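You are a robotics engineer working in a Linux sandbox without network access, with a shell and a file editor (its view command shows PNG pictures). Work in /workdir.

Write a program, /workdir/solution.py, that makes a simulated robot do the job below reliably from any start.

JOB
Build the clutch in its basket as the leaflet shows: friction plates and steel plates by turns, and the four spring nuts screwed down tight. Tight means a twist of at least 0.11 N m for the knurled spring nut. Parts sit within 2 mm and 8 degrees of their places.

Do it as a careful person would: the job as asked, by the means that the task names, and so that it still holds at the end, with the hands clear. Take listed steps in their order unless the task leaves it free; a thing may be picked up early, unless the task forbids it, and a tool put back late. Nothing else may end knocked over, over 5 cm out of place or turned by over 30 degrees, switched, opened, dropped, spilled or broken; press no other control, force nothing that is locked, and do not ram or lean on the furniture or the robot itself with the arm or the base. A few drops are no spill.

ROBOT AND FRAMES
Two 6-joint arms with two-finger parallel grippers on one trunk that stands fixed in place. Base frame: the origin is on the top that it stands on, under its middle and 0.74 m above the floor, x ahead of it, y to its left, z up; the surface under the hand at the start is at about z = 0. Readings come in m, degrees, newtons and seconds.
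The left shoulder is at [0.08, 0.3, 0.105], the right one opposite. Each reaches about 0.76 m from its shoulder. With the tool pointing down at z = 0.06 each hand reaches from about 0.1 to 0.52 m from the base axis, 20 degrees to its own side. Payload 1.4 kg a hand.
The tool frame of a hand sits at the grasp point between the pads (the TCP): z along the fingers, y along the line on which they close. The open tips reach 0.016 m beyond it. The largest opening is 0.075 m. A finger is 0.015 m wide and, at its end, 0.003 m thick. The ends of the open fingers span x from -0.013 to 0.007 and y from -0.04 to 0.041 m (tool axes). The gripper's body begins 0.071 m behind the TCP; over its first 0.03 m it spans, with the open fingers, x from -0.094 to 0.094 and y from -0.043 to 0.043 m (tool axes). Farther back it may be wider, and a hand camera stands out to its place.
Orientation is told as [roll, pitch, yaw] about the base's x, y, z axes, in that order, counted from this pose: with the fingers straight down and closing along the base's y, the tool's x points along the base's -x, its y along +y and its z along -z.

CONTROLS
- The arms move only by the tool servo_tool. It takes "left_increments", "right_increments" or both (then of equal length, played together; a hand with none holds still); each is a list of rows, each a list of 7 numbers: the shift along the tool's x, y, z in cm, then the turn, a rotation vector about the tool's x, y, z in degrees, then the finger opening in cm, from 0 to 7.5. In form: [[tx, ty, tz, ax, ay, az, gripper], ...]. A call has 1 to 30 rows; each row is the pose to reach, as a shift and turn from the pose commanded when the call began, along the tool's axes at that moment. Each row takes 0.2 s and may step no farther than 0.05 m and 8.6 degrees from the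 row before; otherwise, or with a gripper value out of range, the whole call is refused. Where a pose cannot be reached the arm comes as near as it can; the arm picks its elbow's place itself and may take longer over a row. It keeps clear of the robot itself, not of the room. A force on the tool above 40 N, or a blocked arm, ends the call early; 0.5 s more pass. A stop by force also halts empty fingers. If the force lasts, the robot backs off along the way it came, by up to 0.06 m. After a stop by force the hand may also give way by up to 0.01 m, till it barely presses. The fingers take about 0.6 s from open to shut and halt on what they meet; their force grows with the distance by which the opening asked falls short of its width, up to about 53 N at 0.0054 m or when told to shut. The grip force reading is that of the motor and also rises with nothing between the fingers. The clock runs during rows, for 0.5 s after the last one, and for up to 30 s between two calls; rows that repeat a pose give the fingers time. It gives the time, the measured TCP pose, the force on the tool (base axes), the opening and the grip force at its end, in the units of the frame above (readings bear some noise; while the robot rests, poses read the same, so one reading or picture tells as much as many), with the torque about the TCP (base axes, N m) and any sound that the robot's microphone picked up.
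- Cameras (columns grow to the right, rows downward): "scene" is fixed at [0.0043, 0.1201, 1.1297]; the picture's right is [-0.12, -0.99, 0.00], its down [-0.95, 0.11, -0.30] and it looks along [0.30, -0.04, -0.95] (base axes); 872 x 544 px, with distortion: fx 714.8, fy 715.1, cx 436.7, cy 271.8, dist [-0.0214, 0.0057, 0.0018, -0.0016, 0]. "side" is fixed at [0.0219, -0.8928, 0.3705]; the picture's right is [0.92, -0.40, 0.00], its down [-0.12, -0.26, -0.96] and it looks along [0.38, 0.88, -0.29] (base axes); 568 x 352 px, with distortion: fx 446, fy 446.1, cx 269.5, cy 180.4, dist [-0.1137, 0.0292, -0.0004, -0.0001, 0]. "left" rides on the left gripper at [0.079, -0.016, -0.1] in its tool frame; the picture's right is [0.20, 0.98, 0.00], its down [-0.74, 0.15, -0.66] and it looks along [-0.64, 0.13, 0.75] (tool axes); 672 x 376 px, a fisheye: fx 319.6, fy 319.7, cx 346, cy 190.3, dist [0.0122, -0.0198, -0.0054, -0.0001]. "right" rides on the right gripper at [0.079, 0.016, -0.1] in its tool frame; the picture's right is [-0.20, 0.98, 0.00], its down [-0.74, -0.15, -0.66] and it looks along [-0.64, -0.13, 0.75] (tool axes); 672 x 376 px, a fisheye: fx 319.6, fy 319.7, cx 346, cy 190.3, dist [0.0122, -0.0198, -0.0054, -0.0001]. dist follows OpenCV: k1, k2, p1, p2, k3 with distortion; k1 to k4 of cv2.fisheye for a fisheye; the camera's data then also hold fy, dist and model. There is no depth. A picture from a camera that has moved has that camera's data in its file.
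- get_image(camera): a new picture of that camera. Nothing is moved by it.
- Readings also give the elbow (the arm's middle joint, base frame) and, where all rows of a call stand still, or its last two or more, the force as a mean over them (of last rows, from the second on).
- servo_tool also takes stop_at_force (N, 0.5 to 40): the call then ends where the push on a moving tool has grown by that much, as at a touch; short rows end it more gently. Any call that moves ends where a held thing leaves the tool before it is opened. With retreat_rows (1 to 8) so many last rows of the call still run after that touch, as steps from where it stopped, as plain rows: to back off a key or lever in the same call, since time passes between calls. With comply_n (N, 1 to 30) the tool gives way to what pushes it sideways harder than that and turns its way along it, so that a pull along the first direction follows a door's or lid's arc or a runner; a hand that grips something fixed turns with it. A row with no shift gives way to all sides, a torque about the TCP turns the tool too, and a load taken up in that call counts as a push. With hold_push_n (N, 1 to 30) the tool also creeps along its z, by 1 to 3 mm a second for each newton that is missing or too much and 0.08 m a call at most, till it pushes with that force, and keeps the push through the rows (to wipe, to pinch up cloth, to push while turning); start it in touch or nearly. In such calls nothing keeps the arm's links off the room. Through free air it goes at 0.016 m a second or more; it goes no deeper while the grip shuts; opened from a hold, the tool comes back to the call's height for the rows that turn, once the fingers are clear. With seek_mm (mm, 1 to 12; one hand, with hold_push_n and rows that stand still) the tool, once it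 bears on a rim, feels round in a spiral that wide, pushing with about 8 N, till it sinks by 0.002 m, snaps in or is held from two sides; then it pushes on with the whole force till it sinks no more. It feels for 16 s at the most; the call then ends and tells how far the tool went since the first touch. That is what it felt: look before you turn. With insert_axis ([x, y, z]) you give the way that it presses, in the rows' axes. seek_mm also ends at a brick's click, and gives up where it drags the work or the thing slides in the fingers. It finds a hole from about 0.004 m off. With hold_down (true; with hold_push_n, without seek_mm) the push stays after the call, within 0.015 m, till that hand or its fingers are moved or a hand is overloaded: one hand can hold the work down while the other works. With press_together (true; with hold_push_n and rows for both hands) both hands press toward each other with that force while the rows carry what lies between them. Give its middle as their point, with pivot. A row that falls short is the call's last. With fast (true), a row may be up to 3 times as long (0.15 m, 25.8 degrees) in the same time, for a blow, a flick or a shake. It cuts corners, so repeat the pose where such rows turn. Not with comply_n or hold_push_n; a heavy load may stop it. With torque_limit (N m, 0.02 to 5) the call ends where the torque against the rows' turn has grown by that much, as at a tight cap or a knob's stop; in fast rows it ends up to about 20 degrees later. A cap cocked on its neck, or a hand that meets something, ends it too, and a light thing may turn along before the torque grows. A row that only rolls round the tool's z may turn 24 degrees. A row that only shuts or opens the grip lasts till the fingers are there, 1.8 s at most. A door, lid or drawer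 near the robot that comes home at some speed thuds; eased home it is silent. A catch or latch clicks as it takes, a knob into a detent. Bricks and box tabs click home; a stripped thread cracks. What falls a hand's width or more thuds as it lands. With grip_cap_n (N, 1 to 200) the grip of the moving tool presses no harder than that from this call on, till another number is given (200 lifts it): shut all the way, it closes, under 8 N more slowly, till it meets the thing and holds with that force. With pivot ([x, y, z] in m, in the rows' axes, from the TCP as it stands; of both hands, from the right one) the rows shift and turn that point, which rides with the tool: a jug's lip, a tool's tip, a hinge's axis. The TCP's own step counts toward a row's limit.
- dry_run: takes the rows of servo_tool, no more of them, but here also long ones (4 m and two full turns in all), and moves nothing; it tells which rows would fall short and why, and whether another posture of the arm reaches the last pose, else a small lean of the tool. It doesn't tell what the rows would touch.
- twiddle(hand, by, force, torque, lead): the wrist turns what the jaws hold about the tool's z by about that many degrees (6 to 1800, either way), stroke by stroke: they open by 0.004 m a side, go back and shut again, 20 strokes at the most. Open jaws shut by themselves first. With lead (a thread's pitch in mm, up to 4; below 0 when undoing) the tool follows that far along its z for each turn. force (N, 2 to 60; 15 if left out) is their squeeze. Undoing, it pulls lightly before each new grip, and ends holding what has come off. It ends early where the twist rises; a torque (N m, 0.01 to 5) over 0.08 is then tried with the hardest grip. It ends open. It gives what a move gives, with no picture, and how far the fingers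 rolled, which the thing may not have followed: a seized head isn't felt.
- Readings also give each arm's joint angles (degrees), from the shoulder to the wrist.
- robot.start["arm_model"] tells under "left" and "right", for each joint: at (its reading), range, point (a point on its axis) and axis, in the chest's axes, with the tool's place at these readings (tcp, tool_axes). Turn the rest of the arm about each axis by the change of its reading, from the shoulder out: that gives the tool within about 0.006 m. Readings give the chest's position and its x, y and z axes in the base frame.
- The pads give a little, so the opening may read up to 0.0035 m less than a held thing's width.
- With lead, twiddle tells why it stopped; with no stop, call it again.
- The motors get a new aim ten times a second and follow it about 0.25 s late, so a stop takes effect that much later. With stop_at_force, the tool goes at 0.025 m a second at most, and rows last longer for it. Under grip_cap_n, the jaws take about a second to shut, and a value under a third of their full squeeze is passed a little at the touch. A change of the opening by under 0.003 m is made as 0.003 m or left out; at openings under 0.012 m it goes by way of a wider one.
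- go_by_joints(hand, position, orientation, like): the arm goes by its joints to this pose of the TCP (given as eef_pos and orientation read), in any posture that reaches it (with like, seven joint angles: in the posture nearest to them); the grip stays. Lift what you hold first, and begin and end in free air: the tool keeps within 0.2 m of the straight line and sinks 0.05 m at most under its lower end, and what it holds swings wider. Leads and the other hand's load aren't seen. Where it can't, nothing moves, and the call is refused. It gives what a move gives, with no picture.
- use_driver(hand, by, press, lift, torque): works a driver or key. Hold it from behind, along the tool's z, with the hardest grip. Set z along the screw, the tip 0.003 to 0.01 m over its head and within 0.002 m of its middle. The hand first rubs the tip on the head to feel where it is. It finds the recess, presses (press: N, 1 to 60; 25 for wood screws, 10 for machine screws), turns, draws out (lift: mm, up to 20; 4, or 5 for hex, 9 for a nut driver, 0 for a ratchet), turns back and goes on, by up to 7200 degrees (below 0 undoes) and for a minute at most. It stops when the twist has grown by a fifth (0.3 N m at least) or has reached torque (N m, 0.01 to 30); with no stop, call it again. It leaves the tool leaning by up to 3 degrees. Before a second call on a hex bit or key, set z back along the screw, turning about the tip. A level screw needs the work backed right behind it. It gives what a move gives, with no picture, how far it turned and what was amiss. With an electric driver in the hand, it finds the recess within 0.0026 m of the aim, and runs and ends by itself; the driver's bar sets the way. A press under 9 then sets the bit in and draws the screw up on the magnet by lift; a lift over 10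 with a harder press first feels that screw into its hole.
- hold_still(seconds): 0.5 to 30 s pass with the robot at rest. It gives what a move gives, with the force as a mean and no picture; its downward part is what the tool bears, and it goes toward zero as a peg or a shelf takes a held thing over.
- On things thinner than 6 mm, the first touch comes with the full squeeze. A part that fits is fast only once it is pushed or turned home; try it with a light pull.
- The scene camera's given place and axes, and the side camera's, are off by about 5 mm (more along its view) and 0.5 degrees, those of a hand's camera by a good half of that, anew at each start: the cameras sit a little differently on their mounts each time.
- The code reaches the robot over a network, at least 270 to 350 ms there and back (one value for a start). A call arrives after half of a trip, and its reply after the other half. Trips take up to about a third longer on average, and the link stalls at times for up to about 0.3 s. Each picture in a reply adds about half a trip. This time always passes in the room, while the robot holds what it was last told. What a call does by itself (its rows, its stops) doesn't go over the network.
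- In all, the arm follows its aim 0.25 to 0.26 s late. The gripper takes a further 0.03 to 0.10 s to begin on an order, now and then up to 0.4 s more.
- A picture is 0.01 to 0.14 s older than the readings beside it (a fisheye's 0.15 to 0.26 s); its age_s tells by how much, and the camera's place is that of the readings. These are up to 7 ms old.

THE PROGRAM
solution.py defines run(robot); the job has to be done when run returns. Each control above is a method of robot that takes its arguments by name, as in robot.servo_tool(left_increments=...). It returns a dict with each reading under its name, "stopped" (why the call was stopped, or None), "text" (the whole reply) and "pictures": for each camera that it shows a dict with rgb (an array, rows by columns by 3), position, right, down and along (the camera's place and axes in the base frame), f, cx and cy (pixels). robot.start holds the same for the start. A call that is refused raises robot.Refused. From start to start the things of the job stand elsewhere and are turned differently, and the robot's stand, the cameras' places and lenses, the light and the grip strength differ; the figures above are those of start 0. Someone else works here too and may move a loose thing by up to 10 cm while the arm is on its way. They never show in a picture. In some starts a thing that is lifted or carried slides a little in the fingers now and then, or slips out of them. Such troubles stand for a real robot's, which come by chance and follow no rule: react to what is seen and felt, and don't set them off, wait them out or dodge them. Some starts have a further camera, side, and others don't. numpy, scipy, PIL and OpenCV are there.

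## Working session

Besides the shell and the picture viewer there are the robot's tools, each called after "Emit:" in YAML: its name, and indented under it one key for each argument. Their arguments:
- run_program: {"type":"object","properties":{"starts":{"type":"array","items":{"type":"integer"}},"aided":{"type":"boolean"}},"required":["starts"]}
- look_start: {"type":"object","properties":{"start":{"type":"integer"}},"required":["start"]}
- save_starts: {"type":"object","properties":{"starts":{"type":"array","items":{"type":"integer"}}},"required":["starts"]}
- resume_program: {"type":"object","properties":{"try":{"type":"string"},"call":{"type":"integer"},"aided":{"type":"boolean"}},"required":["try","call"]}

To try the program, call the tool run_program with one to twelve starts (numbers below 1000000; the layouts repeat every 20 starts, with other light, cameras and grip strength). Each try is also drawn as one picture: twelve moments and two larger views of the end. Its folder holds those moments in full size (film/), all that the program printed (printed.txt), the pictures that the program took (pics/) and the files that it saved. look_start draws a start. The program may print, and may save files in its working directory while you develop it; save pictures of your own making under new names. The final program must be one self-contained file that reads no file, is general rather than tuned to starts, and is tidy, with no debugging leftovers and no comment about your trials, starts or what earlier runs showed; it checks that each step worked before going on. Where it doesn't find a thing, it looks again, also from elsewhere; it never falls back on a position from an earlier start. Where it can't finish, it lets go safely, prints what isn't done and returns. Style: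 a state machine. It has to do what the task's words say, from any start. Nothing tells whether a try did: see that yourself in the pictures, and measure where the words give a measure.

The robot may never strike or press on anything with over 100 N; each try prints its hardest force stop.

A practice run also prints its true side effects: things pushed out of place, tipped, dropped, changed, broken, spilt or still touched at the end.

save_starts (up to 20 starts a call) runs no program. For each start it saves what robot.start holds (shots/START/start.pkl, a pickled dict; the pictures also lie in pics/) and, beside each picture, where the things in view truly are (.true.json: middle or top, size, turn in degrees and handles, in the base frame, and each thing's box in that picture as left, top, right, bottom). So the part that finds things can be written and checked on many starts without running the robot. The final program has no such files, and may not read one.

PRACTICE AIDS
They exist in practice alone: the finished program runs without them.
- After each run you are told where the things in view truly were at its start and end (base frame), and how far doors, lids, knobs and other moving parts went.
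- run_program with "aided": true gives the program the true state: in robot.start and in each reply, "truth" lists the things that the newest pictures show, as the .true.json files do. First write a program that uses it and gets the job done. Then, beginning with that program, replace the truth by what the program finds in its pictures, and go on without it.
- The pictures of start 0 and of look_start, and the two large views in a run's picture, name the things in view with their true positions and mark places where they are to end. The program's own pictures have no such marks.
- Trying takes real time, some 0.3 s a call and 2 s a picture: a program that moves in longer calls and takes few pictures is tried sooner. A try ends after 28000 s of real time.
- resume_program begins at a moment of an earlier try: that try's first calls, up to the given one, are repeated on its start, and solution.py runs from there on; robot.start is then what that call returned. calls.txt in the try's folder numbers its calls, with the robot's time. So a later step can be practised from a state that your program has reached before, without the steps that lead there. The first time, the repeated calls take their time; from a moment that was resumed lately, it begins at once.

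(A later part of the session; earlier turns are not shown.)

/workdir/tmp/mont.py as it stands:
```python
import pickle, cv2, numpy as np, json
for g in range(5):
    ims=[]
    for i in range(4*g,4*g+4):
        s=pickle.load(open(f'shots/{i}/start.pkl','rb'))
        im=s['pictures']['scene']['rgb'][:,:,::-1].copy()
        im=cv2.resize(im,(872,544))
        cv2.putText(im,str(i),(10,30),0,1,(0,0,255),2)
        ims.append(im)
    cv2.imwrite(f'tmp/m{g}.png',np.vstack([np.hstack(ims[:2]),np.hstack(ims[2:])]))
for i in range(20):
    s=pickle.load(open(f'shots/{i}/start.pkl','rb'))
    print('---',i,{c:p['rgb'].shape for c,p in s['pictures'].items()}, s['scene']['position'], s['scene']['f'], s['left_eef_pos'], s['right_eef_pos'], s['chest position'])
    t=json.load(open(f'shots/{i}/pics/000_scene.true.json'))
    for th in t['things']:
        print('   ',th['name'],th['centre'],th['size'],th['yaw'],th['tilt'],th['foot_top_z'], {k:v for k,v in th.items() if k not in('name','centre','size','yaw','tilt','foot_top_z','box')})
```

View /workdir/tmp/m0.png

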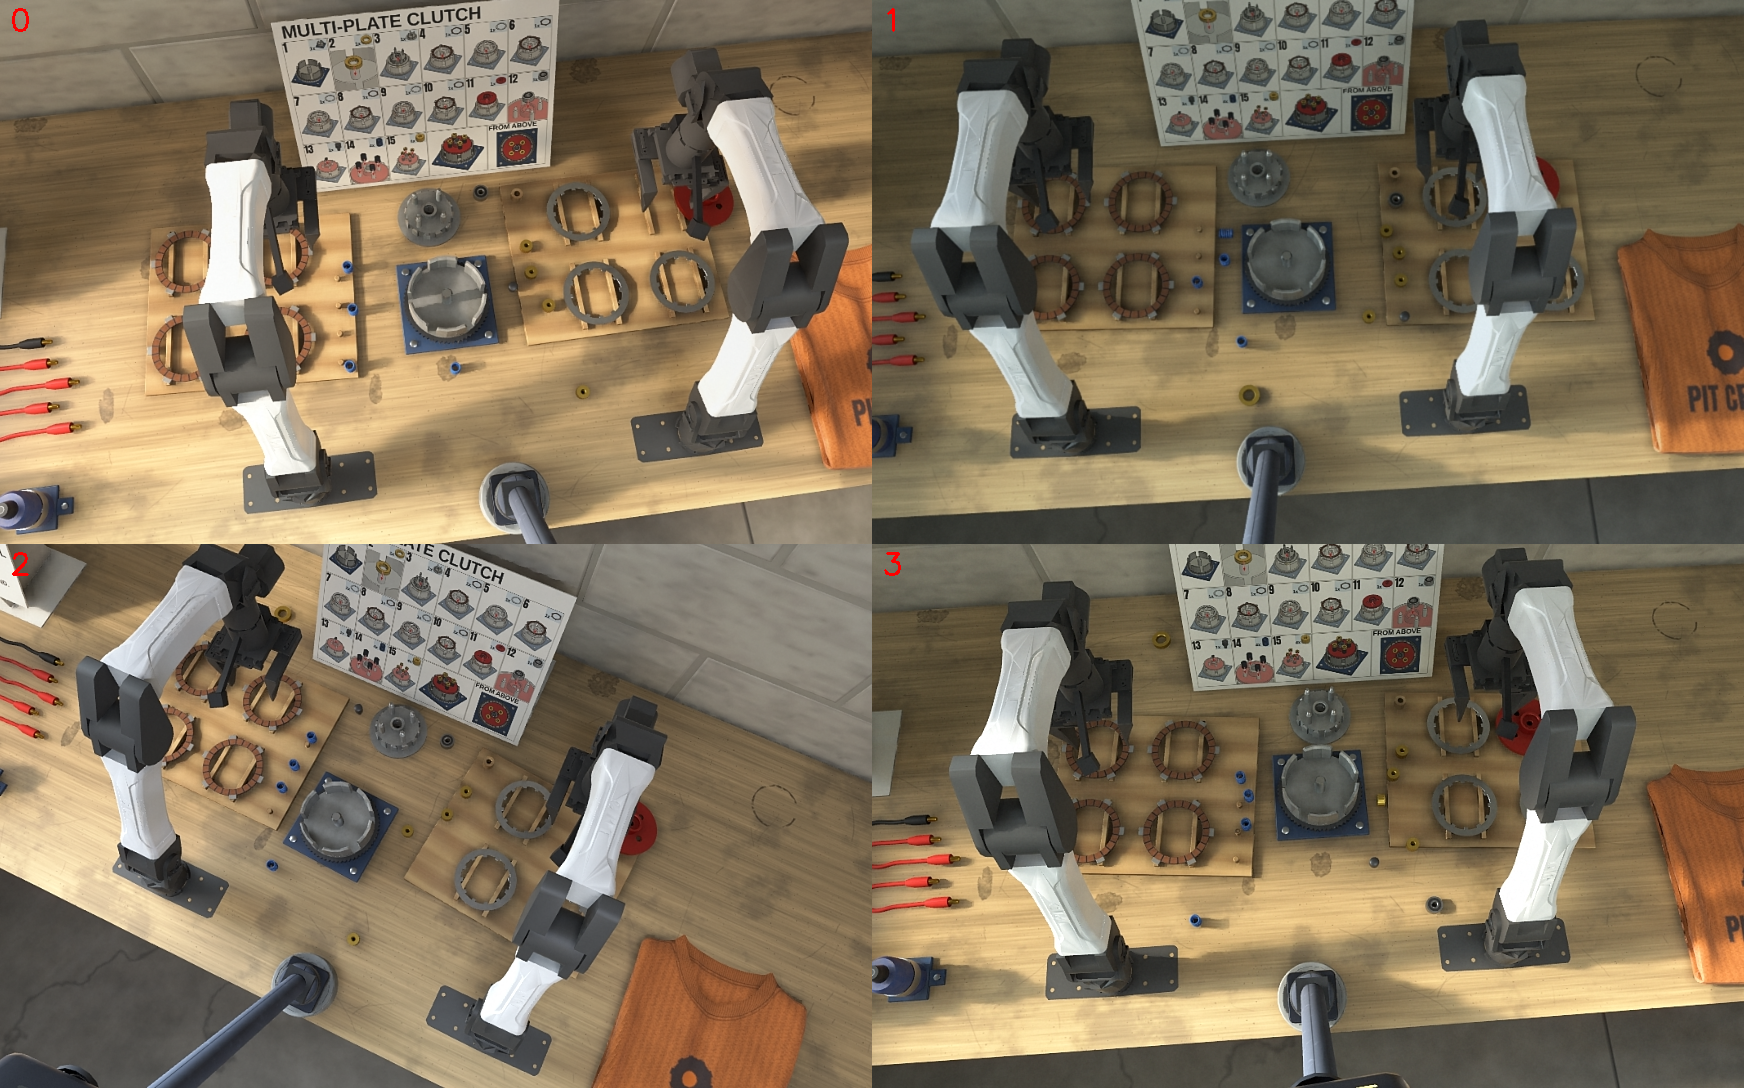

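```bash
cd /workdir; sed -i "s/s\['scene'\]/s['pictures']['scene']/g" tmp/mont.py; python3 tmp/mont.py > tmp/all.txt; grep -e '---' tmp/all.txt; python3 - <<'E'
import json,glob
for i in range(20):
    d={}
    for f in sorted(glob.glob(f'/workdir/shots/{i}/pics/*.true.json')):
        for th in json.load(open(f))['things']:
            d[(th['name'],tuple(th['centre']))]=th
    print('--',i)
    for (n,c),th in sorted(d.items()):
        if n in('friction plate','steel plate'): continue
        print('  ',n,c,th['yaw'],th['tilt'],th['foot_top_z'], {k:v for k,v in th.items() if k not in('name','centre','size','yaw','tilt','foot_top_z','box')} or '')
E
```

```text
--- 0 {'scene': (544, 872, 3), 'right': (376, 672, 3), 'left': (376, 672, 3), 'side': (352, 568, 3)} [0.0043 0.1201 1.1297] 714.8 [0.3965, 0.2958, 0.1197] [0.3954, -0.2957, 0.122] [0.0, -0.0, 0.1051]
--- 1 {'scene': (544, 872, 3), 'right': (376, 672, 3), 'left': (376, 672, 3), 'side': (352, 568, 3)} [-0.0276 -0.0585  1.1308] 714.8 [0.3978, 0.296, 0.1233] [0.3991, -0.2959, 0.1275] [-0.0, -0.0002, 0.1049]
--- 2 {'scene': (544, 872, 3), 'right': (376, 672, 3), 'left': (376, 672, 3), 'side': (352, 568, 3)} [ 0.0659 -0.1964  1.122 ] 656.9 [0.3984, 0.2953, 0.1145] [0.3969, -0.2961, 0.1208] [0.0002, 0.0, 0.1048]
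--- 3 {'scene': (544, 872, 3), 'right': (376, 672, 3), 'left': (376, 672, 3), 'side': (352, 568, 3)} [-0.0677  0.0047  1.0429] 665.1 [0.3943, 0.2961, 0.1158] [0.397, -0.2957, 0.1206] [0.0003, -0.0, 0.1051]
--- 4 {'scene': (544, 872, 3), 'right': (376, 672, 3), 'left': (376, 672, 3), 'side': (352, 568, 3)} [-0.0539  0.1812  1.0949] 714.8 [0.3977, 0.2965, 0.1202] [0.3963, -0.2959, 0.1245] [0.0, -0.0001, 0.105]
--- 5 {'scene': (544, 872, 3), 'right': (376, 672, 3), 'left': (376, 672, 3), 'side': (352, 568, 3)} [0.0481 0.1744 1.1313] 635.1 [0.3986, 0.2954, 0.1144] [0.3977, -0.296, 0.1202] [-0.0001, -0.0001, 0.1049]
--- 6 {'scene': (544, 872, 3), 'right': (376, 672, 3), 'left': (376, 672, 3), 'side': (352, 568, 3)} [-0.009  -0.1275  1.1393] 687.3 [0.3972, 0.2961, 0.1047] [0.3963, -0.2961, 0.1242] [-0.0001, 0.0, 0.1049]
--- 7 {'scene': (544, 872, 3), 'right': (376, 672, 3), 'left': (376, 672, 3), 'side': (352, 568, 3)} [-0.0043  0.1351  1.1656] 714.8 [0.3967, 0.2959, 0.1152] [0.3974, -0.2962, 0.1207] [0.0, -0.0001, 0.1049]
--- 8 {'scene': (544, 872, 3), 'right': (376, 672, 3), 'left': (376, 672, 3), 'side': (352, 568, 3)} [0.0742 0.1369 1.149 ] 714.8 [0.3932, 0.2962, 0.1157] [0.3972, -0.2964, 0.121] [-0.0001, -0.0001, 0.105]
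--- 9 {'scene': (544, 872, 3), 'right': (376, 672, 3), 'left': (376, 672, 3), 'side': (352, 568, 3)} [0.4144 0.0862 1.1607] 664.9 [0.397, 0.2954, 0.1152] [0.3975, -0.296, 0.1204] [0.0001, 0.0, 0.105]
--- 10 {'scene': (544, 872, 3), 'right': (376, 672, 3), 'left': (376, 672, 3), 'side': (352, 568, 3)} [0.0228 0.0851 1.1529] 714.8 [0.3964, 0.2962, 0.1149] [0.3975, -0.2955, 0.1203] [0.0001, -0.0, 0.1052]
--- 11 {'scene': (544, 872, 3), 'right': (376, 672, 3), 'left': (376, 672, 3), 'side': (352, 568, 3)} [-0.0653 -0.2536  1.0996] 656.0 [0.3976, 0.2956, 0.1168] [0.398, -0.2965, 0.1264] [-0.0001, 0.0001, 0.1051]
--- 12 {'scene': (544, 872, 3), 'right': (376, 672, 3), 'left': (376, 672, 3), 'side': (352, 568, 3)} [0.0411 0.1191 1.1735] 655.1 [0.3964, 0.2955, 0.1148] [0.3972, -0.296, 0.1206] [0.0, 0.0002, 0.1052]
--- 13 {'scene': (544, 872, 3), 'right': (376, 672, 3), 'left': (376, 672, 3), 'side': (352, 568, 3)} [ 0.0742 -0.0111  1.1143] 688.0 [0.3947, 0.2961, 0.1152] [0.3972, -0.296, 0.1206] [-0.0002, -0.0, 0.1052]
--- 14 {'scene': (544, 872, 3), 'right': (376, 672, 3), 'left': (376, 672, 3), 'side': (352, 568, 3)} [-0.0092 -0.1432  1.1225] 698.0 [0.3958, 0.2961, 0.115] [0.3972, -0.2962, 0.121] [0.0001, -0.0001, 0.1051]
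--- 15 {'scene': (544, 872, 3), 'right': (376, 672, 3), 'left': (376, 672, 3), 'side': (352, 568, 3)} [0.0056 0.1242 1.0506] 714.8 [0.3974, 0.296, 0.1152] [0.3967, -0.2962, 0.1208] [0.0001, -0.0, 0.1051]
--- 16 {'scene': (544, 872, 3), 'right': (376, 672, 3), 'left': (376, 672, 3), 'side': (352, 568, 3)} [0.4451 0.0879 1.4898] 714.8 [0.3935, 0.2957, 0.1163] [0.3969, -0.2956, 0.1205] [0.0002, -0.0, 0.1052]
--- 17 {'scene': (544, 872, 3), 'right': (376, 672, 3), 'left': (376, 672, 3), 'side': (352, 568, 3)} [-0.0099 -0.0196  1.0775] 645.0 [0.3971, 0.296, 0.1096] [0.3975, -0.2951, 0.1201] [0.0, -0.0002, 0.1049]
--- 18 {'scene': (544, 872, 3), 'right': (376, 672, 3), 'left': (376, 672, 3), 'side': (352, 568, 3)} [-0.0574  0.1203  1.1486] 714.8 [0.3979, 0.2956, 0.1144] [0.3983, -0.2967, 0.1202] [0.0001, -0.0002, 0.105]
--- 19 {'scene': (544, 872, 3), 'right': (376, 672, 3), 'left': (376, 672, 3), 'side': (352, 568, 3)} [0.0201 0.0554 1.0882] 714.8 [0.3979, 0.2959, 0.1188] [0.3976, -0.2965, 0.1206] [-0.0001, -0.0001, 0.1049]
-- 0
   clutch basket (0.31, 0.06, 0.035) -90.0 0 [0.0, 0.07] 
   clutch hub (0.466, 0.07, 0.032) -87.0 0 [0.0, 0.064] 
   clutch spring (0.203, 0.059, 0.011) 91.0 0 [0.0, 0.023] 
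   clutch spring (0.224, 0.222, 0.02) -34.0 0 [0.009, 0.032] 
   clutch spring (0.315, 0.21, 0.02) -26.0 0 [0.009, 0.032] 
   hub spacer (0.568, 0.337, 0.004) 127.0 0 [0.0, 0.008] 
   lifter bearing (0.497, -0.023, 0.006) -103.0 0 [0.0, 0.012] 
   lifter pin (0.322, -0.05, 0.013) -128.0 0 [0.0, 0.026] 
   red pressure plate (0.441, -0.401, 0.021) -87.0 10 [0.0, 0.043] 
-- 1
   clutch basket (0.305, -0.037, 0.035) -91.0 0 [0.0, 0.07] 
   clutch hub (0.466, 0.004, 0.032) -92.0 0 [0.0, 0.064] 
   clutch spring (0.185, 0.04, 0.011) -53.0 0 [0.0, 0.023] 
   clutch spring (0.283, 0.108, 0.02) -92.0 0 [0.009, 0.032] 
   clutch spring (0.321, 0.064, 0.011) -12.0 0 [0.0, 0.023] 
   hub spacer (0.101, 0.032, 0.004) 13.0 0 [0.0, 0.008] 
   lifter bearing (0.407, -0.222, 0.015) -92.0 0 [0.009, 0.021] 
   lifter pin (0.207, -0.217, 0.022) -13.0 0 [0.009, 0.035] 
   red pressure plate (0.424, -0.442, 0.027) -101.0 5 [0.01, 0.045] 
-- 2
   clutch basket (0.265, 0.072, 0.035) -3.0 0 [0.0, 0.07] 
   clutch hub (0.47, 0.06, 0.032) -90.0 0 [0.0, 0.064] 
   clutch spring (0.151, 0.147, 0.011) 110.0 0 [0.0, 0.023] 
   clutch spring (0.281, 0.196, 0.02) -90.0 0 [0.009, 0.032] 
   clutch spring (0.327, 0.195, 0.02) -90.0 0 [0.009, 0.032] 
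   hub spacer (0.596, 0.368, 0.004) 179.0 0 [0.0, 0.008] 
   lifter bearing (0.487, -0.031, 0.006) -159.0 0 [0.0, 0.012] 
   lifter pin (0.473, 0.141, 0.013) -136.0 0 [0.0, 0.026] 
   red pressure plate (0.475, -0.386, 0.022) 102.0 12 [-0.004, 0.049] 
-- 3
   clutch basket (0.324, -0.036, 0.035) -90.0 0 [0.0, 0.07] 
   clutch hub (0.469, -0.047, 0.032) -90.0 0 [0.0, 0.064] 
   clutch spring (0.128, 0.171, 0.011) 22.0 0 [0.0, 0.023] 
   clutch spring (0.276, 0.087, 0.02) 83.0 0 [0.009, 0.032] 
   clutch spring (0.324, 0.081, 0.02) 72.0 0 [0.009, 0.032] 
   hub spacer (0.643, 0.227, 0.004) -5.0 0 [0.0, 0.008] 
   lifter bearing (0.127, -0.2, 0.006) 16.0 0 [0.0, 0.012] 
   lifter pin (0.199, -0.112, 0.013) 38.0 0 [0.0, 0.026] 
   red pressure plate (0.417, -0.395, 0.029) 165.0 0 [0.017, 0.041] 
-- 4
   clutch basket (0.313, 0.058, 0.035) -91.0 0 [0.0, 0.07] 
   clutch hub (0.469, 0.079, 0.032) -89.0 0 [0.0, 0.064] 
   clutch spring (0.168, 0.159, 0.011) -57.0 0 [0.0, 0.023] 
   clutch spring (0.207, 0.069, 0.011) 42.0 0 [0.0, 0.023] 
   clutch spring (0.33, 0.158, 0.011) -3.0 0 [0.0, 0.023] 
   hub spacer (0.247, 0.168, 0.011) 174.0 28 [-0.001, 0.023] 
   lifter bearing (0.551, -0.343, 0.006) 132.0 0 [0.0, 0.012] 
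   lifter pin (0.51, -0.211, 0.013) 164.0 0 [0.0, 0.026] 
   red pressure plate (0.406, -0.304, 0.029) 96.0 0 [0.017, 0.041] 
-- 5
   clutch basket (0.31, 0.06, 0.035) -90.0 0 [0.0, 0.07] 
   clutch hub (0.47, 0.06, 0.032) -90.0 0 [0.0, 0.064] 
   clutch spring (0.138, 0.123, 0.011) -38.0 0 [0.0, 0.023] 
   clutch spring (0.286, 0.198, 0.02) -90.0 0 [0.009, 0.032] 
   clutch spring (0.326, 0.164, 0.011) 70.0 0 [0.0, 0.023] 
   hub spacer (0.205, 0.095, 0.004) -94.0 0 [0.0, 0.008] 
   lifter bearing (0.118, 0.001, 0.006) -82.0 0 [0.0, 0.012] 
   lifter pin (0.536, -0.195, 0.013) 32.0 0 [0.0, 0.026] 
   red pressure plate (0.39, -0.414, 0.022) -15.0 12 [-0.002, 0.047] 
-- 6
   clutch basket (0.31, 0.11, 0.035) -90.0 0 [0.0, 0.07] 
   clutch hub (0.465, 0.132, 0.032) -85.0 0 [0.0, 0.064] 
   clutch spring (0.135, 0.172, 0.011) 159.0 0 [0.0, 0.023] 
   clutch spring (0.328, 0.229, 0.008) -169.0 90 [-0.004, 0.019] 
   clutch spring (0.376, 0.238, 0.008) 10.0 90 [-0.002, 0.018] 
   hub spacer (0.471, 0.266, 0.01) -127.0 25 [-0.003, 0.023] 
   lifter bearing (0.481, 0.021, 0.006) 171.0 0 [0.0, 0.012] 
   lifter pin (0.182, 0.085, 0.013) -66.0 0 [0.0, 0.026] 
   red pressure plate (0.467, -0.255, 0.027) -26.0 4 [0.009, 0.044] 
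-- 7
   clutch basket (0.296, 0.001, 0.035) -91.0 0 [0.0, 0.07] 
   clutch hub (0.464, -0.017, 0.032) -93.0 0 [0.0, 0.064] 
   clutch spring (0.118, 0.098, 0.011) -165.0 0 [0.0, 0.023] 
   clutch spring (0.313, 0.164, 0.02) 89.0 0 [0.009, 0.032] 
   clutch spring (0.344, 0.189, 0.02) -79.0 0 [0.009, 0.032] 
   hub spacer (0.485, 0.201, 0.013) 25.0 0 [0.009, 0.017] 
   lifter bearing (0.415, -0.138, 0.015) -84.0 0 [0.009, 0.021] 
   lifter pin (0.22, -0.18, 0.022) 106.0 0 [0.009, 0.035] 
   red pressure plate (0.416, -0.404, 0.027) -118.0 6 [0.009, 0.045] 
-- 8
   clutch basket (0.308, 0.069, 0.035) -92.0 0 [0.0, 0.07] 
   clutch hub (0.47, 0.06, 0.032) -90.0 0 [0.0, 0.064] 
   clutch spring (0.156, 0.15, 0.011) 101.0 0 [0.0, 0.023] 
   clutch spring (0.308, 0.215, 0.02) -86.0 0 [0.009, 0.032] 
   clutch spring (0.354, 0.218, 0.02) -86.0 0 [0.009, 0.032] 
   hub spacer (0.48, 0.148, 0.004) -153.0 0 [0.0, 0.008] 
   lifter bearing (0.57, -0.187, 0.006) 25.0 0 [0.0, 0.012] 
   lifter pin (0.511, -0.102, 0.013) -42.0 0 [0.0, 0.026] 
   red pressure plate (0.426, -0.398, 0.024) -14.0 13 [-0.003, 0.05] 
-- 9
   clutch basket (0.291, 0.058, 0.035) -90.0 0 [0.0, 0.07] 
   clutch hub (0.47, 0.06, 0.032) -90.0 0 [0.0, 0.064] 
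   clutch spring (0.182, 0.11, 0.011) 22.0 0 [0.0, 0.023] 
   clutch spring (0.199, 0.249, 0.011) -32.0 0 [0.0, 0.023] 
   clutch spring (0.278, 0.152, 0.008) -178.0 90 [-0.002, 0.018] 
   hub spacer (0.444, 0.143, 0.004) 94.0 0 [0.0, 0.008] 
   lifter bearing (0.393, -0.368, 0.015) -8.0 0 [0.009, 0.021] 
   lifter pin (0.492, -0.02, 0.013) -160.0 0 [0.0, 0.026] 
   red pressure plate (0.478, -0.355, 0.026) 179.0 9 [0.003, 0.048] 
-- 10
   clutch basket (0.278, 0.067, 0.035) 9.0 0 [0.0, 0.07] 
   clutch hub (0.462, 0.055, 0.032) -93.0 0 [0.0, 0.064] 
   clutch spring (0.166, 0.251, 0.008) -99.0 90 [-0.004, 0.019] 
   clutch spring (0.256, 0.251, 0.02) -97.0 0 [0.009, 0.032] 
   clutch spring (0.302, 0.246, 0.02) -97.0 0 [0.009, 0.032] 
   hub spacer (0.454, 0.167, 0.004) -80.0 0 [0.0, 0.008] 
   lifter bearing (0.563, -0.236, 0.006) 7.0 0 [0.0, 0.012] 
   lifter pin (0.449, -0.262, 0.022) 27.0 0 [0.009, 0.035] 
   red pressure plate (0.436, -0.366, 0.026) -142.0 13 [-0.003, 0.055] 
-- 11
   clutch basket (0.257, 0.002, 0.035) -89.0 0 [0.0, 0.07] 
   clutch hub (0.41, -0.008, 0.032) -90.0 0 [0.0, 0.064] 
   clutch spring (0.107, 0.175, 0.011) -171.0 0 [0.0, 0.023] 
   clutch spring (0.114, 0.094, 0.011) -159.0 0 [0.0, 0.023] 
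   clutch spring (0.266, 0.18, 0.02) -90.0 0 [0.009, 0.032] 
   hub spacer (0.131, 0.033, 0.004) -16.0 0 [0.0, 0.008] 
   lifter bearing (0.38, -0.169, 0.015) 81.0 0 [0.009, 0.021] 
   lifter pin (0.414, -0.472, 0.022) 66.0 0 [0.009, 0.035] 
   red pressure plate (0.414, -0.369, 0.024) 89.0 6 [0.005, 0.043] 
-- 12
   clutch basket (0.31, 0.01, 0.035) -90.0 0 [0.0, 0.07] 
   clutch hub (0.464, 0.039, 0.032) -88.0 0 [0.0, 0.064] 
   clutch spring (0.154, 0.061, 0.011) -162.0 0 [0.0, 0.023] 
   clutch spring (0.285, 0.179, 0.02) -85.0 0 [0.009, 0.032] 
   clutch spring (0.352, 0.136, 0.008) -174.0 90 [-0.002, 0.018] 
   hub spacer (0.476, 0.166, 0.011) 29.0 26 [-0.002, 0.024] 
   lifter bearing (0.17, -0.04, 0.006) 19.0 0 [0.0, 0.012] 
   lifter pin (0.499, -0.209, 0.013) 42.0 0 [0.0, 0.026] 
   red pressure plate (0.447, -0.452, 0.025) 75.0 13 [-0.003, 0.052] 
-- 13
   clutch basket (0.324, 0.012, 0.035) -91.0 0 [0.0, 0.07] 
   clutch hub (0.47, 0.01, 0.032) -90.0 0 [0.0, 0.064] 
   clutch spring (0.172, 0.134, 0.011) -158.0 0 [0.0, 0.023] 
   clutch spring (0.21, 0.05, 0.011) -81.0 0 [0.0, 0.023] 
   clutch spring (0.331, 0.16, 0.02) -93.0 0 [0.009, 0.032] 
   hub spacer (0.476, 0.125, 0.012) -148.0 34 [-0.004, 0.028] 
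   lifter bearing (0.172, -0.124, 0.012) 113.0 34 [-0.002, 0.027] 
   lifter pin (0.496, -0.075, 0.013) 129.0 0 [0.0, 0.026] 
   red pressure plate (0.397, -0.358, 0.029) -88.0 0 [0.017, 0.041] 
-- 14
   clutch basket (0.265, 0.013, 0.035) -91.0 0 [0.0, 0.07] 
   clutch hub (0.42, 0.01, 0.032) -90.0 0 [0.0, 0.064] 
   clutch spring (0.105, 0.101, 0.011) -25.0 0 [0.0, 0.023] 
   clutch spring (0.264, 0.129, 0.02) -68.0 0 [0.009, 0.032] 
   clutch spring (0.296, 0.152, 0.02) -91.0 0 [0.009, 0.032] 
   hub spacer (0.405, 0.102, 0.004) -121.0 0 [0.0, 0.008] 
   lifter bearing (0.433, -0.115, 0.012) 175.0 32 [-0.001, 0.025] 
   lifter pin (0.39, -0.081, 0.013) 159.0 0 [0.0, 0.026] 
   red pressure plate (0.418, -0.365, 0.027) -52.0 6 [0.009, 0.045] 
-- 15
   clutch basket (0.286, 0.057, 0.035) -91.0 0 [0.0, 0.07] 
   clutch hub (0.464, 0.096, 0.032) -95.0 0 [0.0, 0.064] 
   clutch spring (0.074, 0.163, 0.011) 112.0 0 [0.0, 0.023] 
   clutch spring (0.286, 0.198, 0.02) -90.0 0 [0.009, 0.032] 
   clutch spring (0.332, 0.198, 0.02) -90.0 0 [0.009, 0.032] 
   hub spacer (0.642, 0.358, 0.004) -69.0 0 [0.0, 0.008] 
   lifter bearing (0.545, -0.29, 0.006) -133.0 0 [0.0, 0.012] 
   lifter pin (0.442, -0.024, 0.013) 81.0 0 [0.0, 0.026] 
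   red pressure plate (0.429, -0.274, 0.03) 0.0 2 [0.016, 0.043] 
-- 16
   clutch basket (0.265, 0.075, 0.035) -93.0 0 [0.0, 0.07] 
   clutch hub (0.463, 0.088, 0.032) -90.0 0 [0.0, 0.064] 
   clutch spring (0.057, 0.1, 0.011) -20.0 0 [0.0, 0.023] 
   clutch spring (0.158, 0.177, 0.011) 81.0 0 [0.0, 0.023] 
   clutch spring (0.341, 0.188, 0.02) 17.0 0 [0.009, 0.032] 
   hub spacer (0.133, 0.243, 0.004) -18.0 0 [0.0, 0.008] 
   lifter bearing (0.612, -0.221, 0.006) -106.0 0 [0.0, 0.012] 
   lifter pin (0.46, -0.09, 0.022) -33.0 0 [0.009, 0.035] 
   red pressure plate (0.388, -0.367, 0.028) -143.0 5 [0.01, 0.046] 
-- 17
   clutch basket (0.31, 0.06, 0.035) -90.0 0 [0.0, 0.07] 
   clutch hub (0.464, 0.073, 0.032) -88.0 0 [0.0, 0.064] 
   clutch spring (0.06, 0.093, 0.011) -147.0 0 [0.0, 0.023] 
   clutch spring (0.247, 0.19, 0.008) 175.0 90 [-0.002, 0.018] 
   clutch spring (0.308, 0.231, 0.02) -95.0 0 [0.009, 0.032] 
   hub spacer (0.616, 0.347, 0.004) -36.0 0 [0.0, 0.008] 
   lifter bearing (0.476, -0.025, 0.006) -118.0 0 [0.0, 0.012] 
   lifter pin (0.24, -0.08, 0.022) 171.0 0 [0.009, 0.035] 
   red pressure plate (0.402, -0.327, 0.029) 95.0 5 [0.01, 0.048] 
-- 18
   clutch basket (0.309, 0.053, 0.035) -88.0 0 [0.0, 0.07] 
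   clutch hub (0.47, 0.06, 0.032) -90.0 0 [0.0, 0.064] 
   clutch spring (0.159, 0.151, 0.011) -175.0 0 [0.0, 0.023] 
   clutch spring (0.183, 0.049, 0.011) -159.0 0 [0.0, 0.023] 
   clutch spring (0.327, 0.238, 0.02) -82.0 0 [0.009, 0.032] 
   hub spacer (0.585, 0.362, 0.004) 75.0 0 [0.0, 0.008] 
   lifter bearing (0.127, -0.122, 0.006) -112.0 0 [0.0, 0.012] 
   lifter pin (0.226, -0.08, 0.013) -25.0 0 [0.0, 0.026] 
   red pressure plate (0.502, -0.349, 0.023) -12.0 10 [-0.001, 0.048] 
-- 19
   clutch basket (0.26, 0.06, 0.035) -90.0 0 [0.0, 0.07] 
   clutch hub (0.42, 0.06, 0.032) -90.0 0 [0.0, 0.064] 
   clutch spring (0.096, 0.116, 0.011) 128.0 0 [0.0, 0.023] 
   clutch spring (0.223, 0.206, 0.02) 13.0 0 [0.009, 0.032] 
   clutch spring (0.282, 0.198, 0.02) -90.0 0 [0.009, 0.032] 
   hub spacer (0.561, 0.362, 0.004) 147.0 0 [0.0, 0.008] 
   lifter bearing (0.195, -0.075, 0.015) -11.0 0 [0.009, 0.021] 
   lifter pin (0.335, -0.317, 0.022) -74.0 0 [0.009, 0.035] 
   red pressure plate (0.432, -0.284, 0.025) -38.0 5 [0.007, 0.043] 
```

View /workdir/tmp/m1.png

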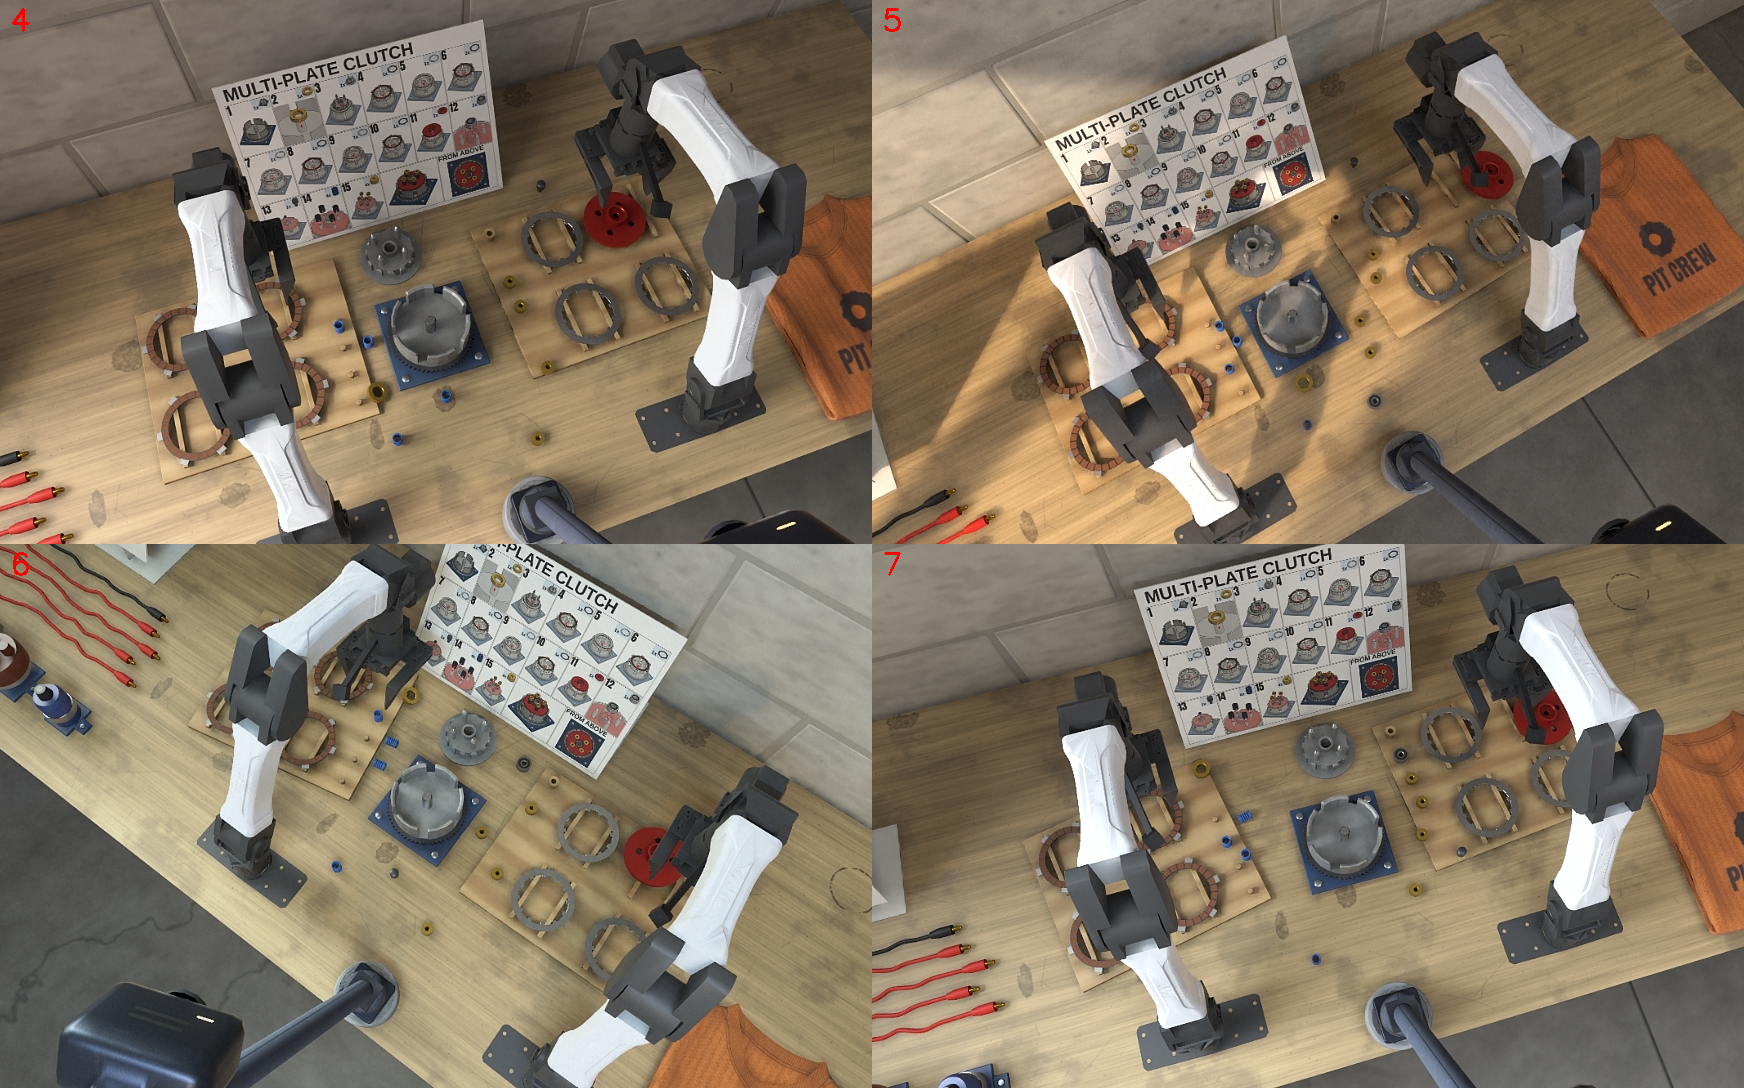

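View /workdir/tmp/m2.png

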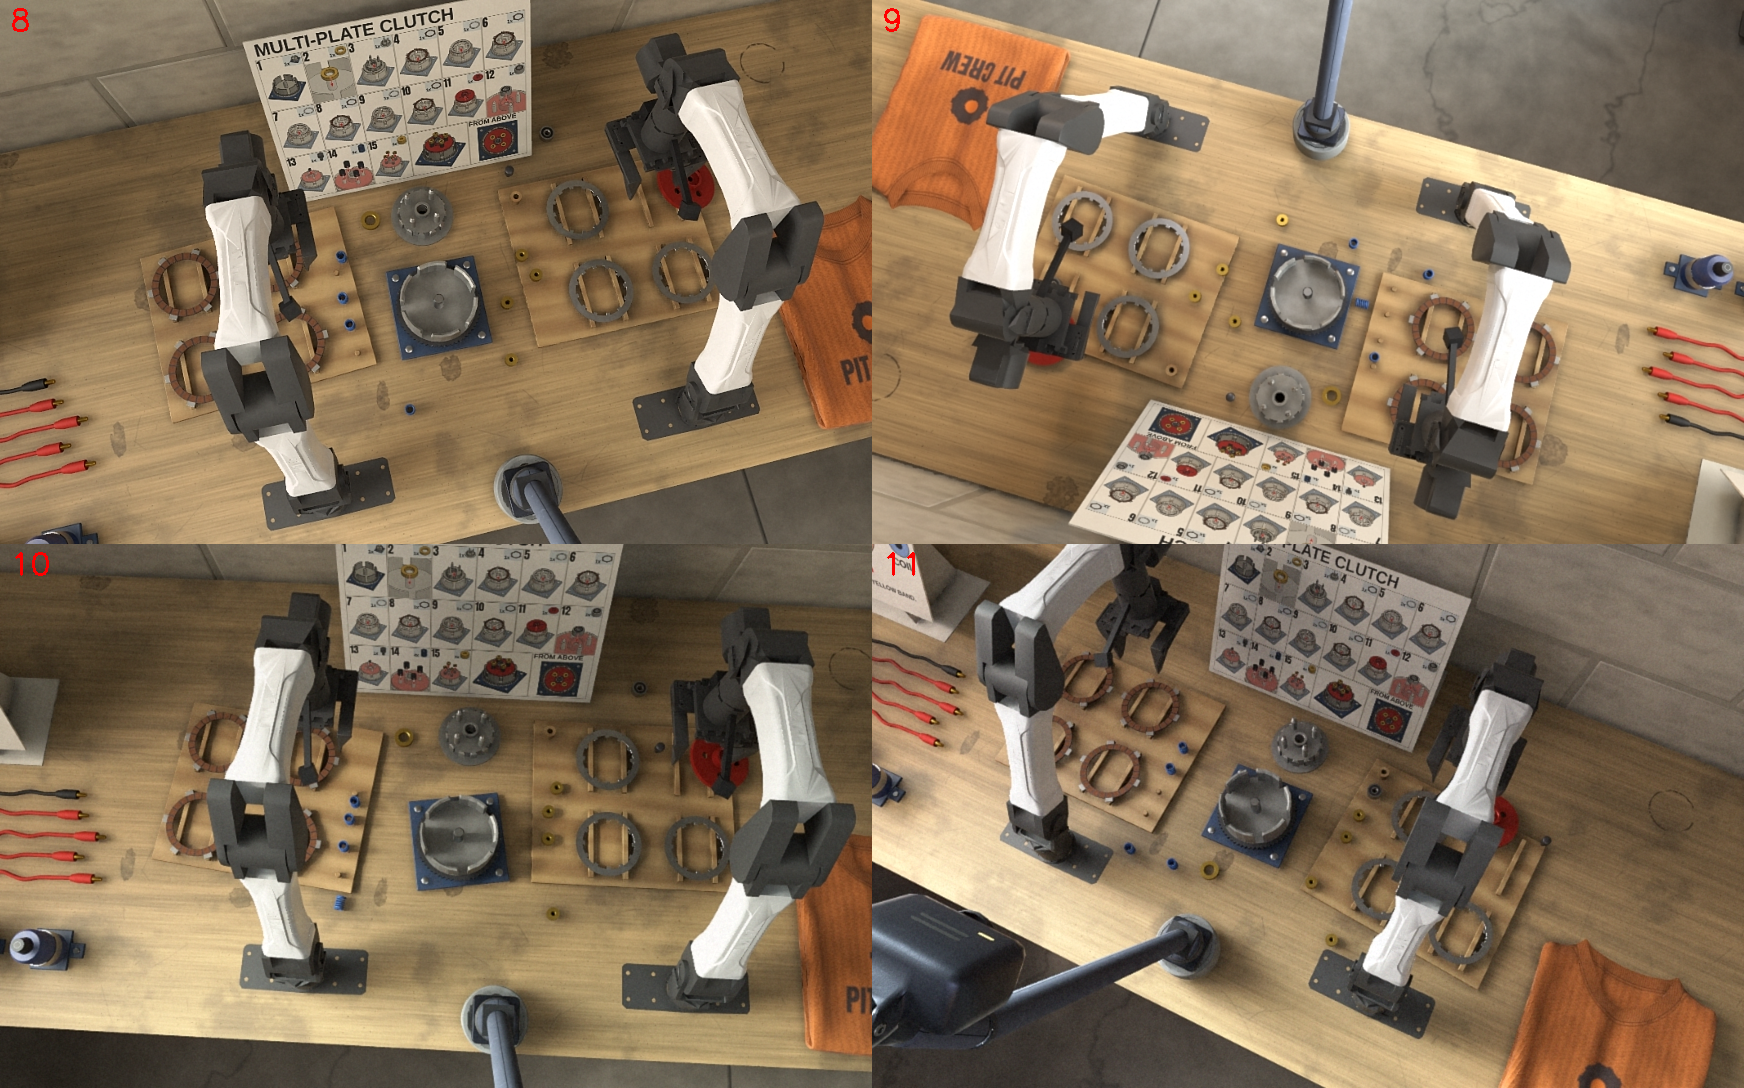

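View /workdir/tmp/m3.png

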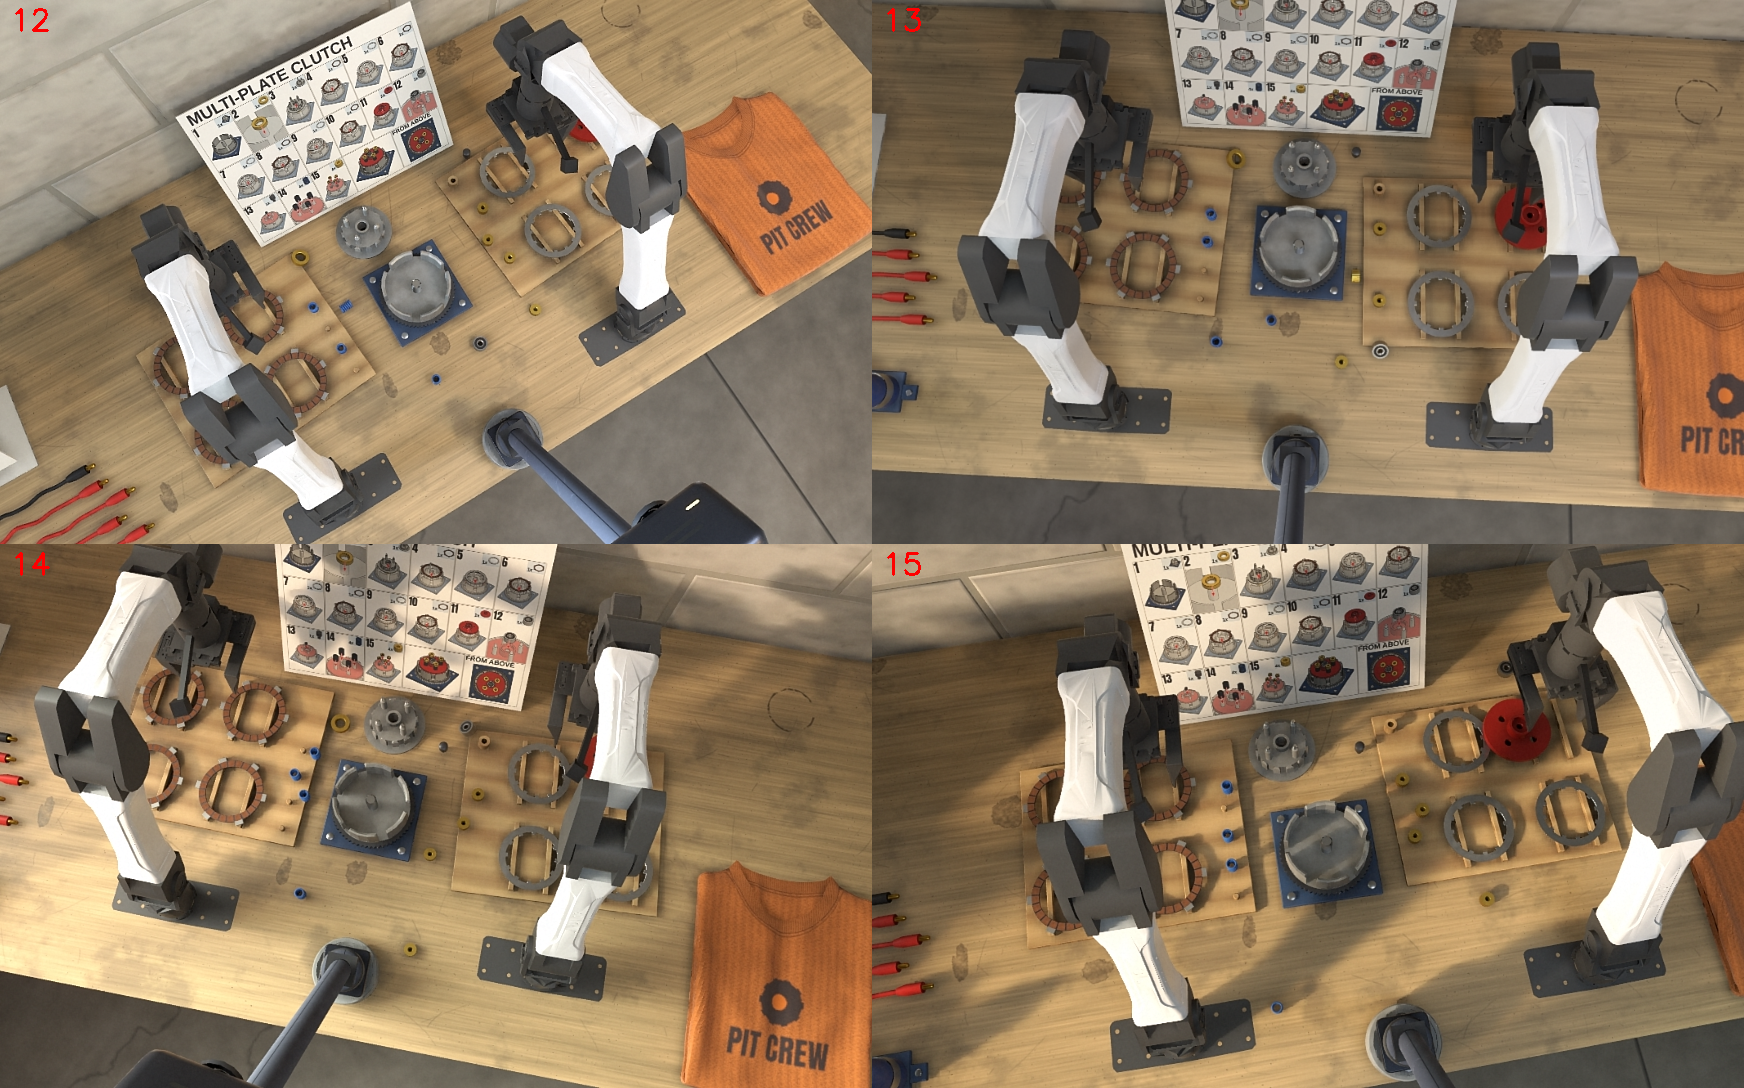

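View /workdir/tmp/m4.png

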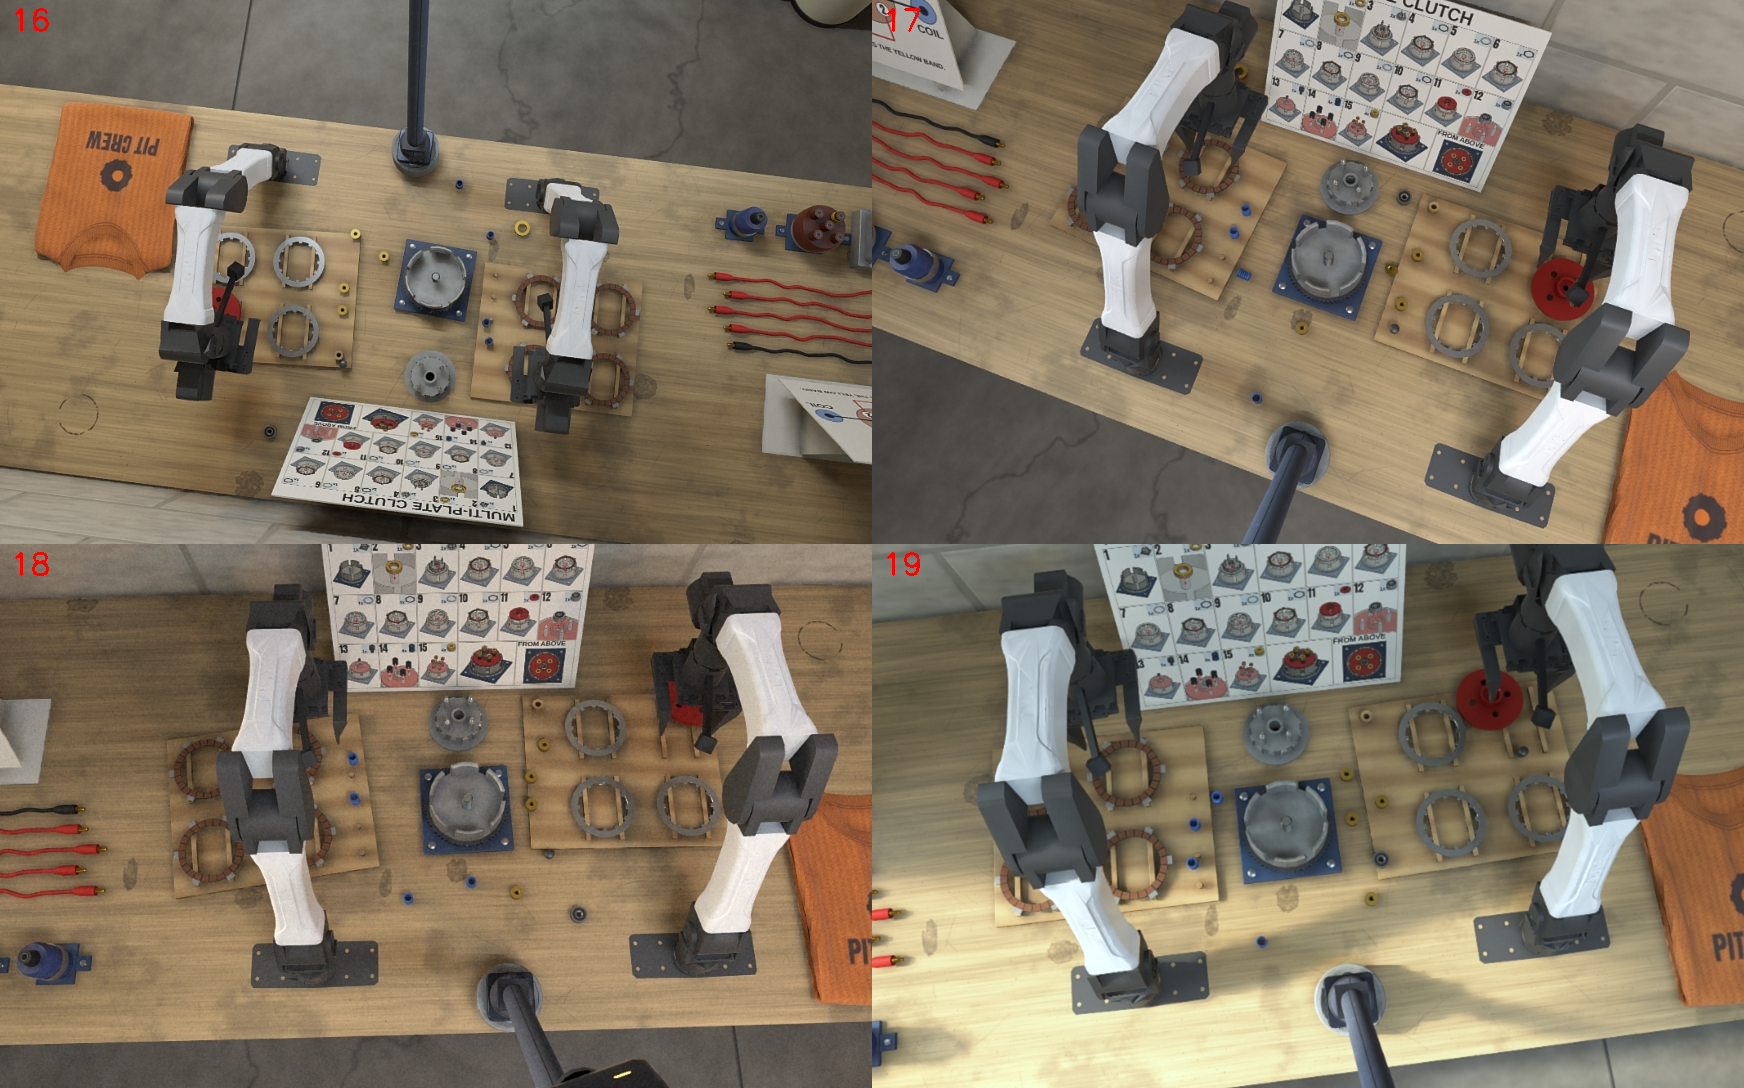

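Emit:
look_start:
  start: 13

```text
time: 0.0
left_eef_pos: [0.3947, 0.2961, 0.1152]
left_orientation: [-0.3, 1.6, 0.2]
left_wrist_force: [-0.4, 0.5, 0.2]
left_torque: [0.0, -0.04, 0.02]
left_gripper_width: 0.075
left_finger_force: 0.0
left_joint angles: [0.4, 25.4, 0.0, 76.0, 80.2, 89.7, 0.6]
left_elbow: [0.1932, 0.2991, 0.344]
right_eef_pos: [0.3972, -0.296, 0.1206]
right_orientation: [0.5, 1.7, 0.0]
right_wrist_force: [0.6, 0.9, -0.2]
right_torque: [0.0, -0.03, 0.02]
right_gripper_width: 0.075
right_finger_force: 0.1
right_joint angles: [0.4, 26.2, 0.0, 73.6, 81.9, 89.5, 0.5]
right_elbow: [0.1972, -0.2991, 0.342]
chest position: [-0.0002, -0.0, 0.1052]
chest axes: [[1.0, 0.0, 0.0], [0.0, 1.0, 0.0], [0.0, 0.0, 1.0]]
pictures: runs/002_start13/pics/000_scene.png, runs/002_start13/pics/000_right.png, runs/002_start13/pics/000_left.png, runs/002_start13/pics/000_side.png
```

```bash
cd /workdir; python3 - <<'E'
import pickle, cv2, numpy as np
s=pickle.load(open('shots/0/start.pkl','rb'))
im=s['pictures']['scene']['rgb'][:,:,::-1]
cv2.imwrite('tmp/a.png',cv2.resize(im[0:200,260:570],None,fx=5,fy=5,interpolation=cv2.INTER_LANCZOS4))
E
```

```text
(no output)
```

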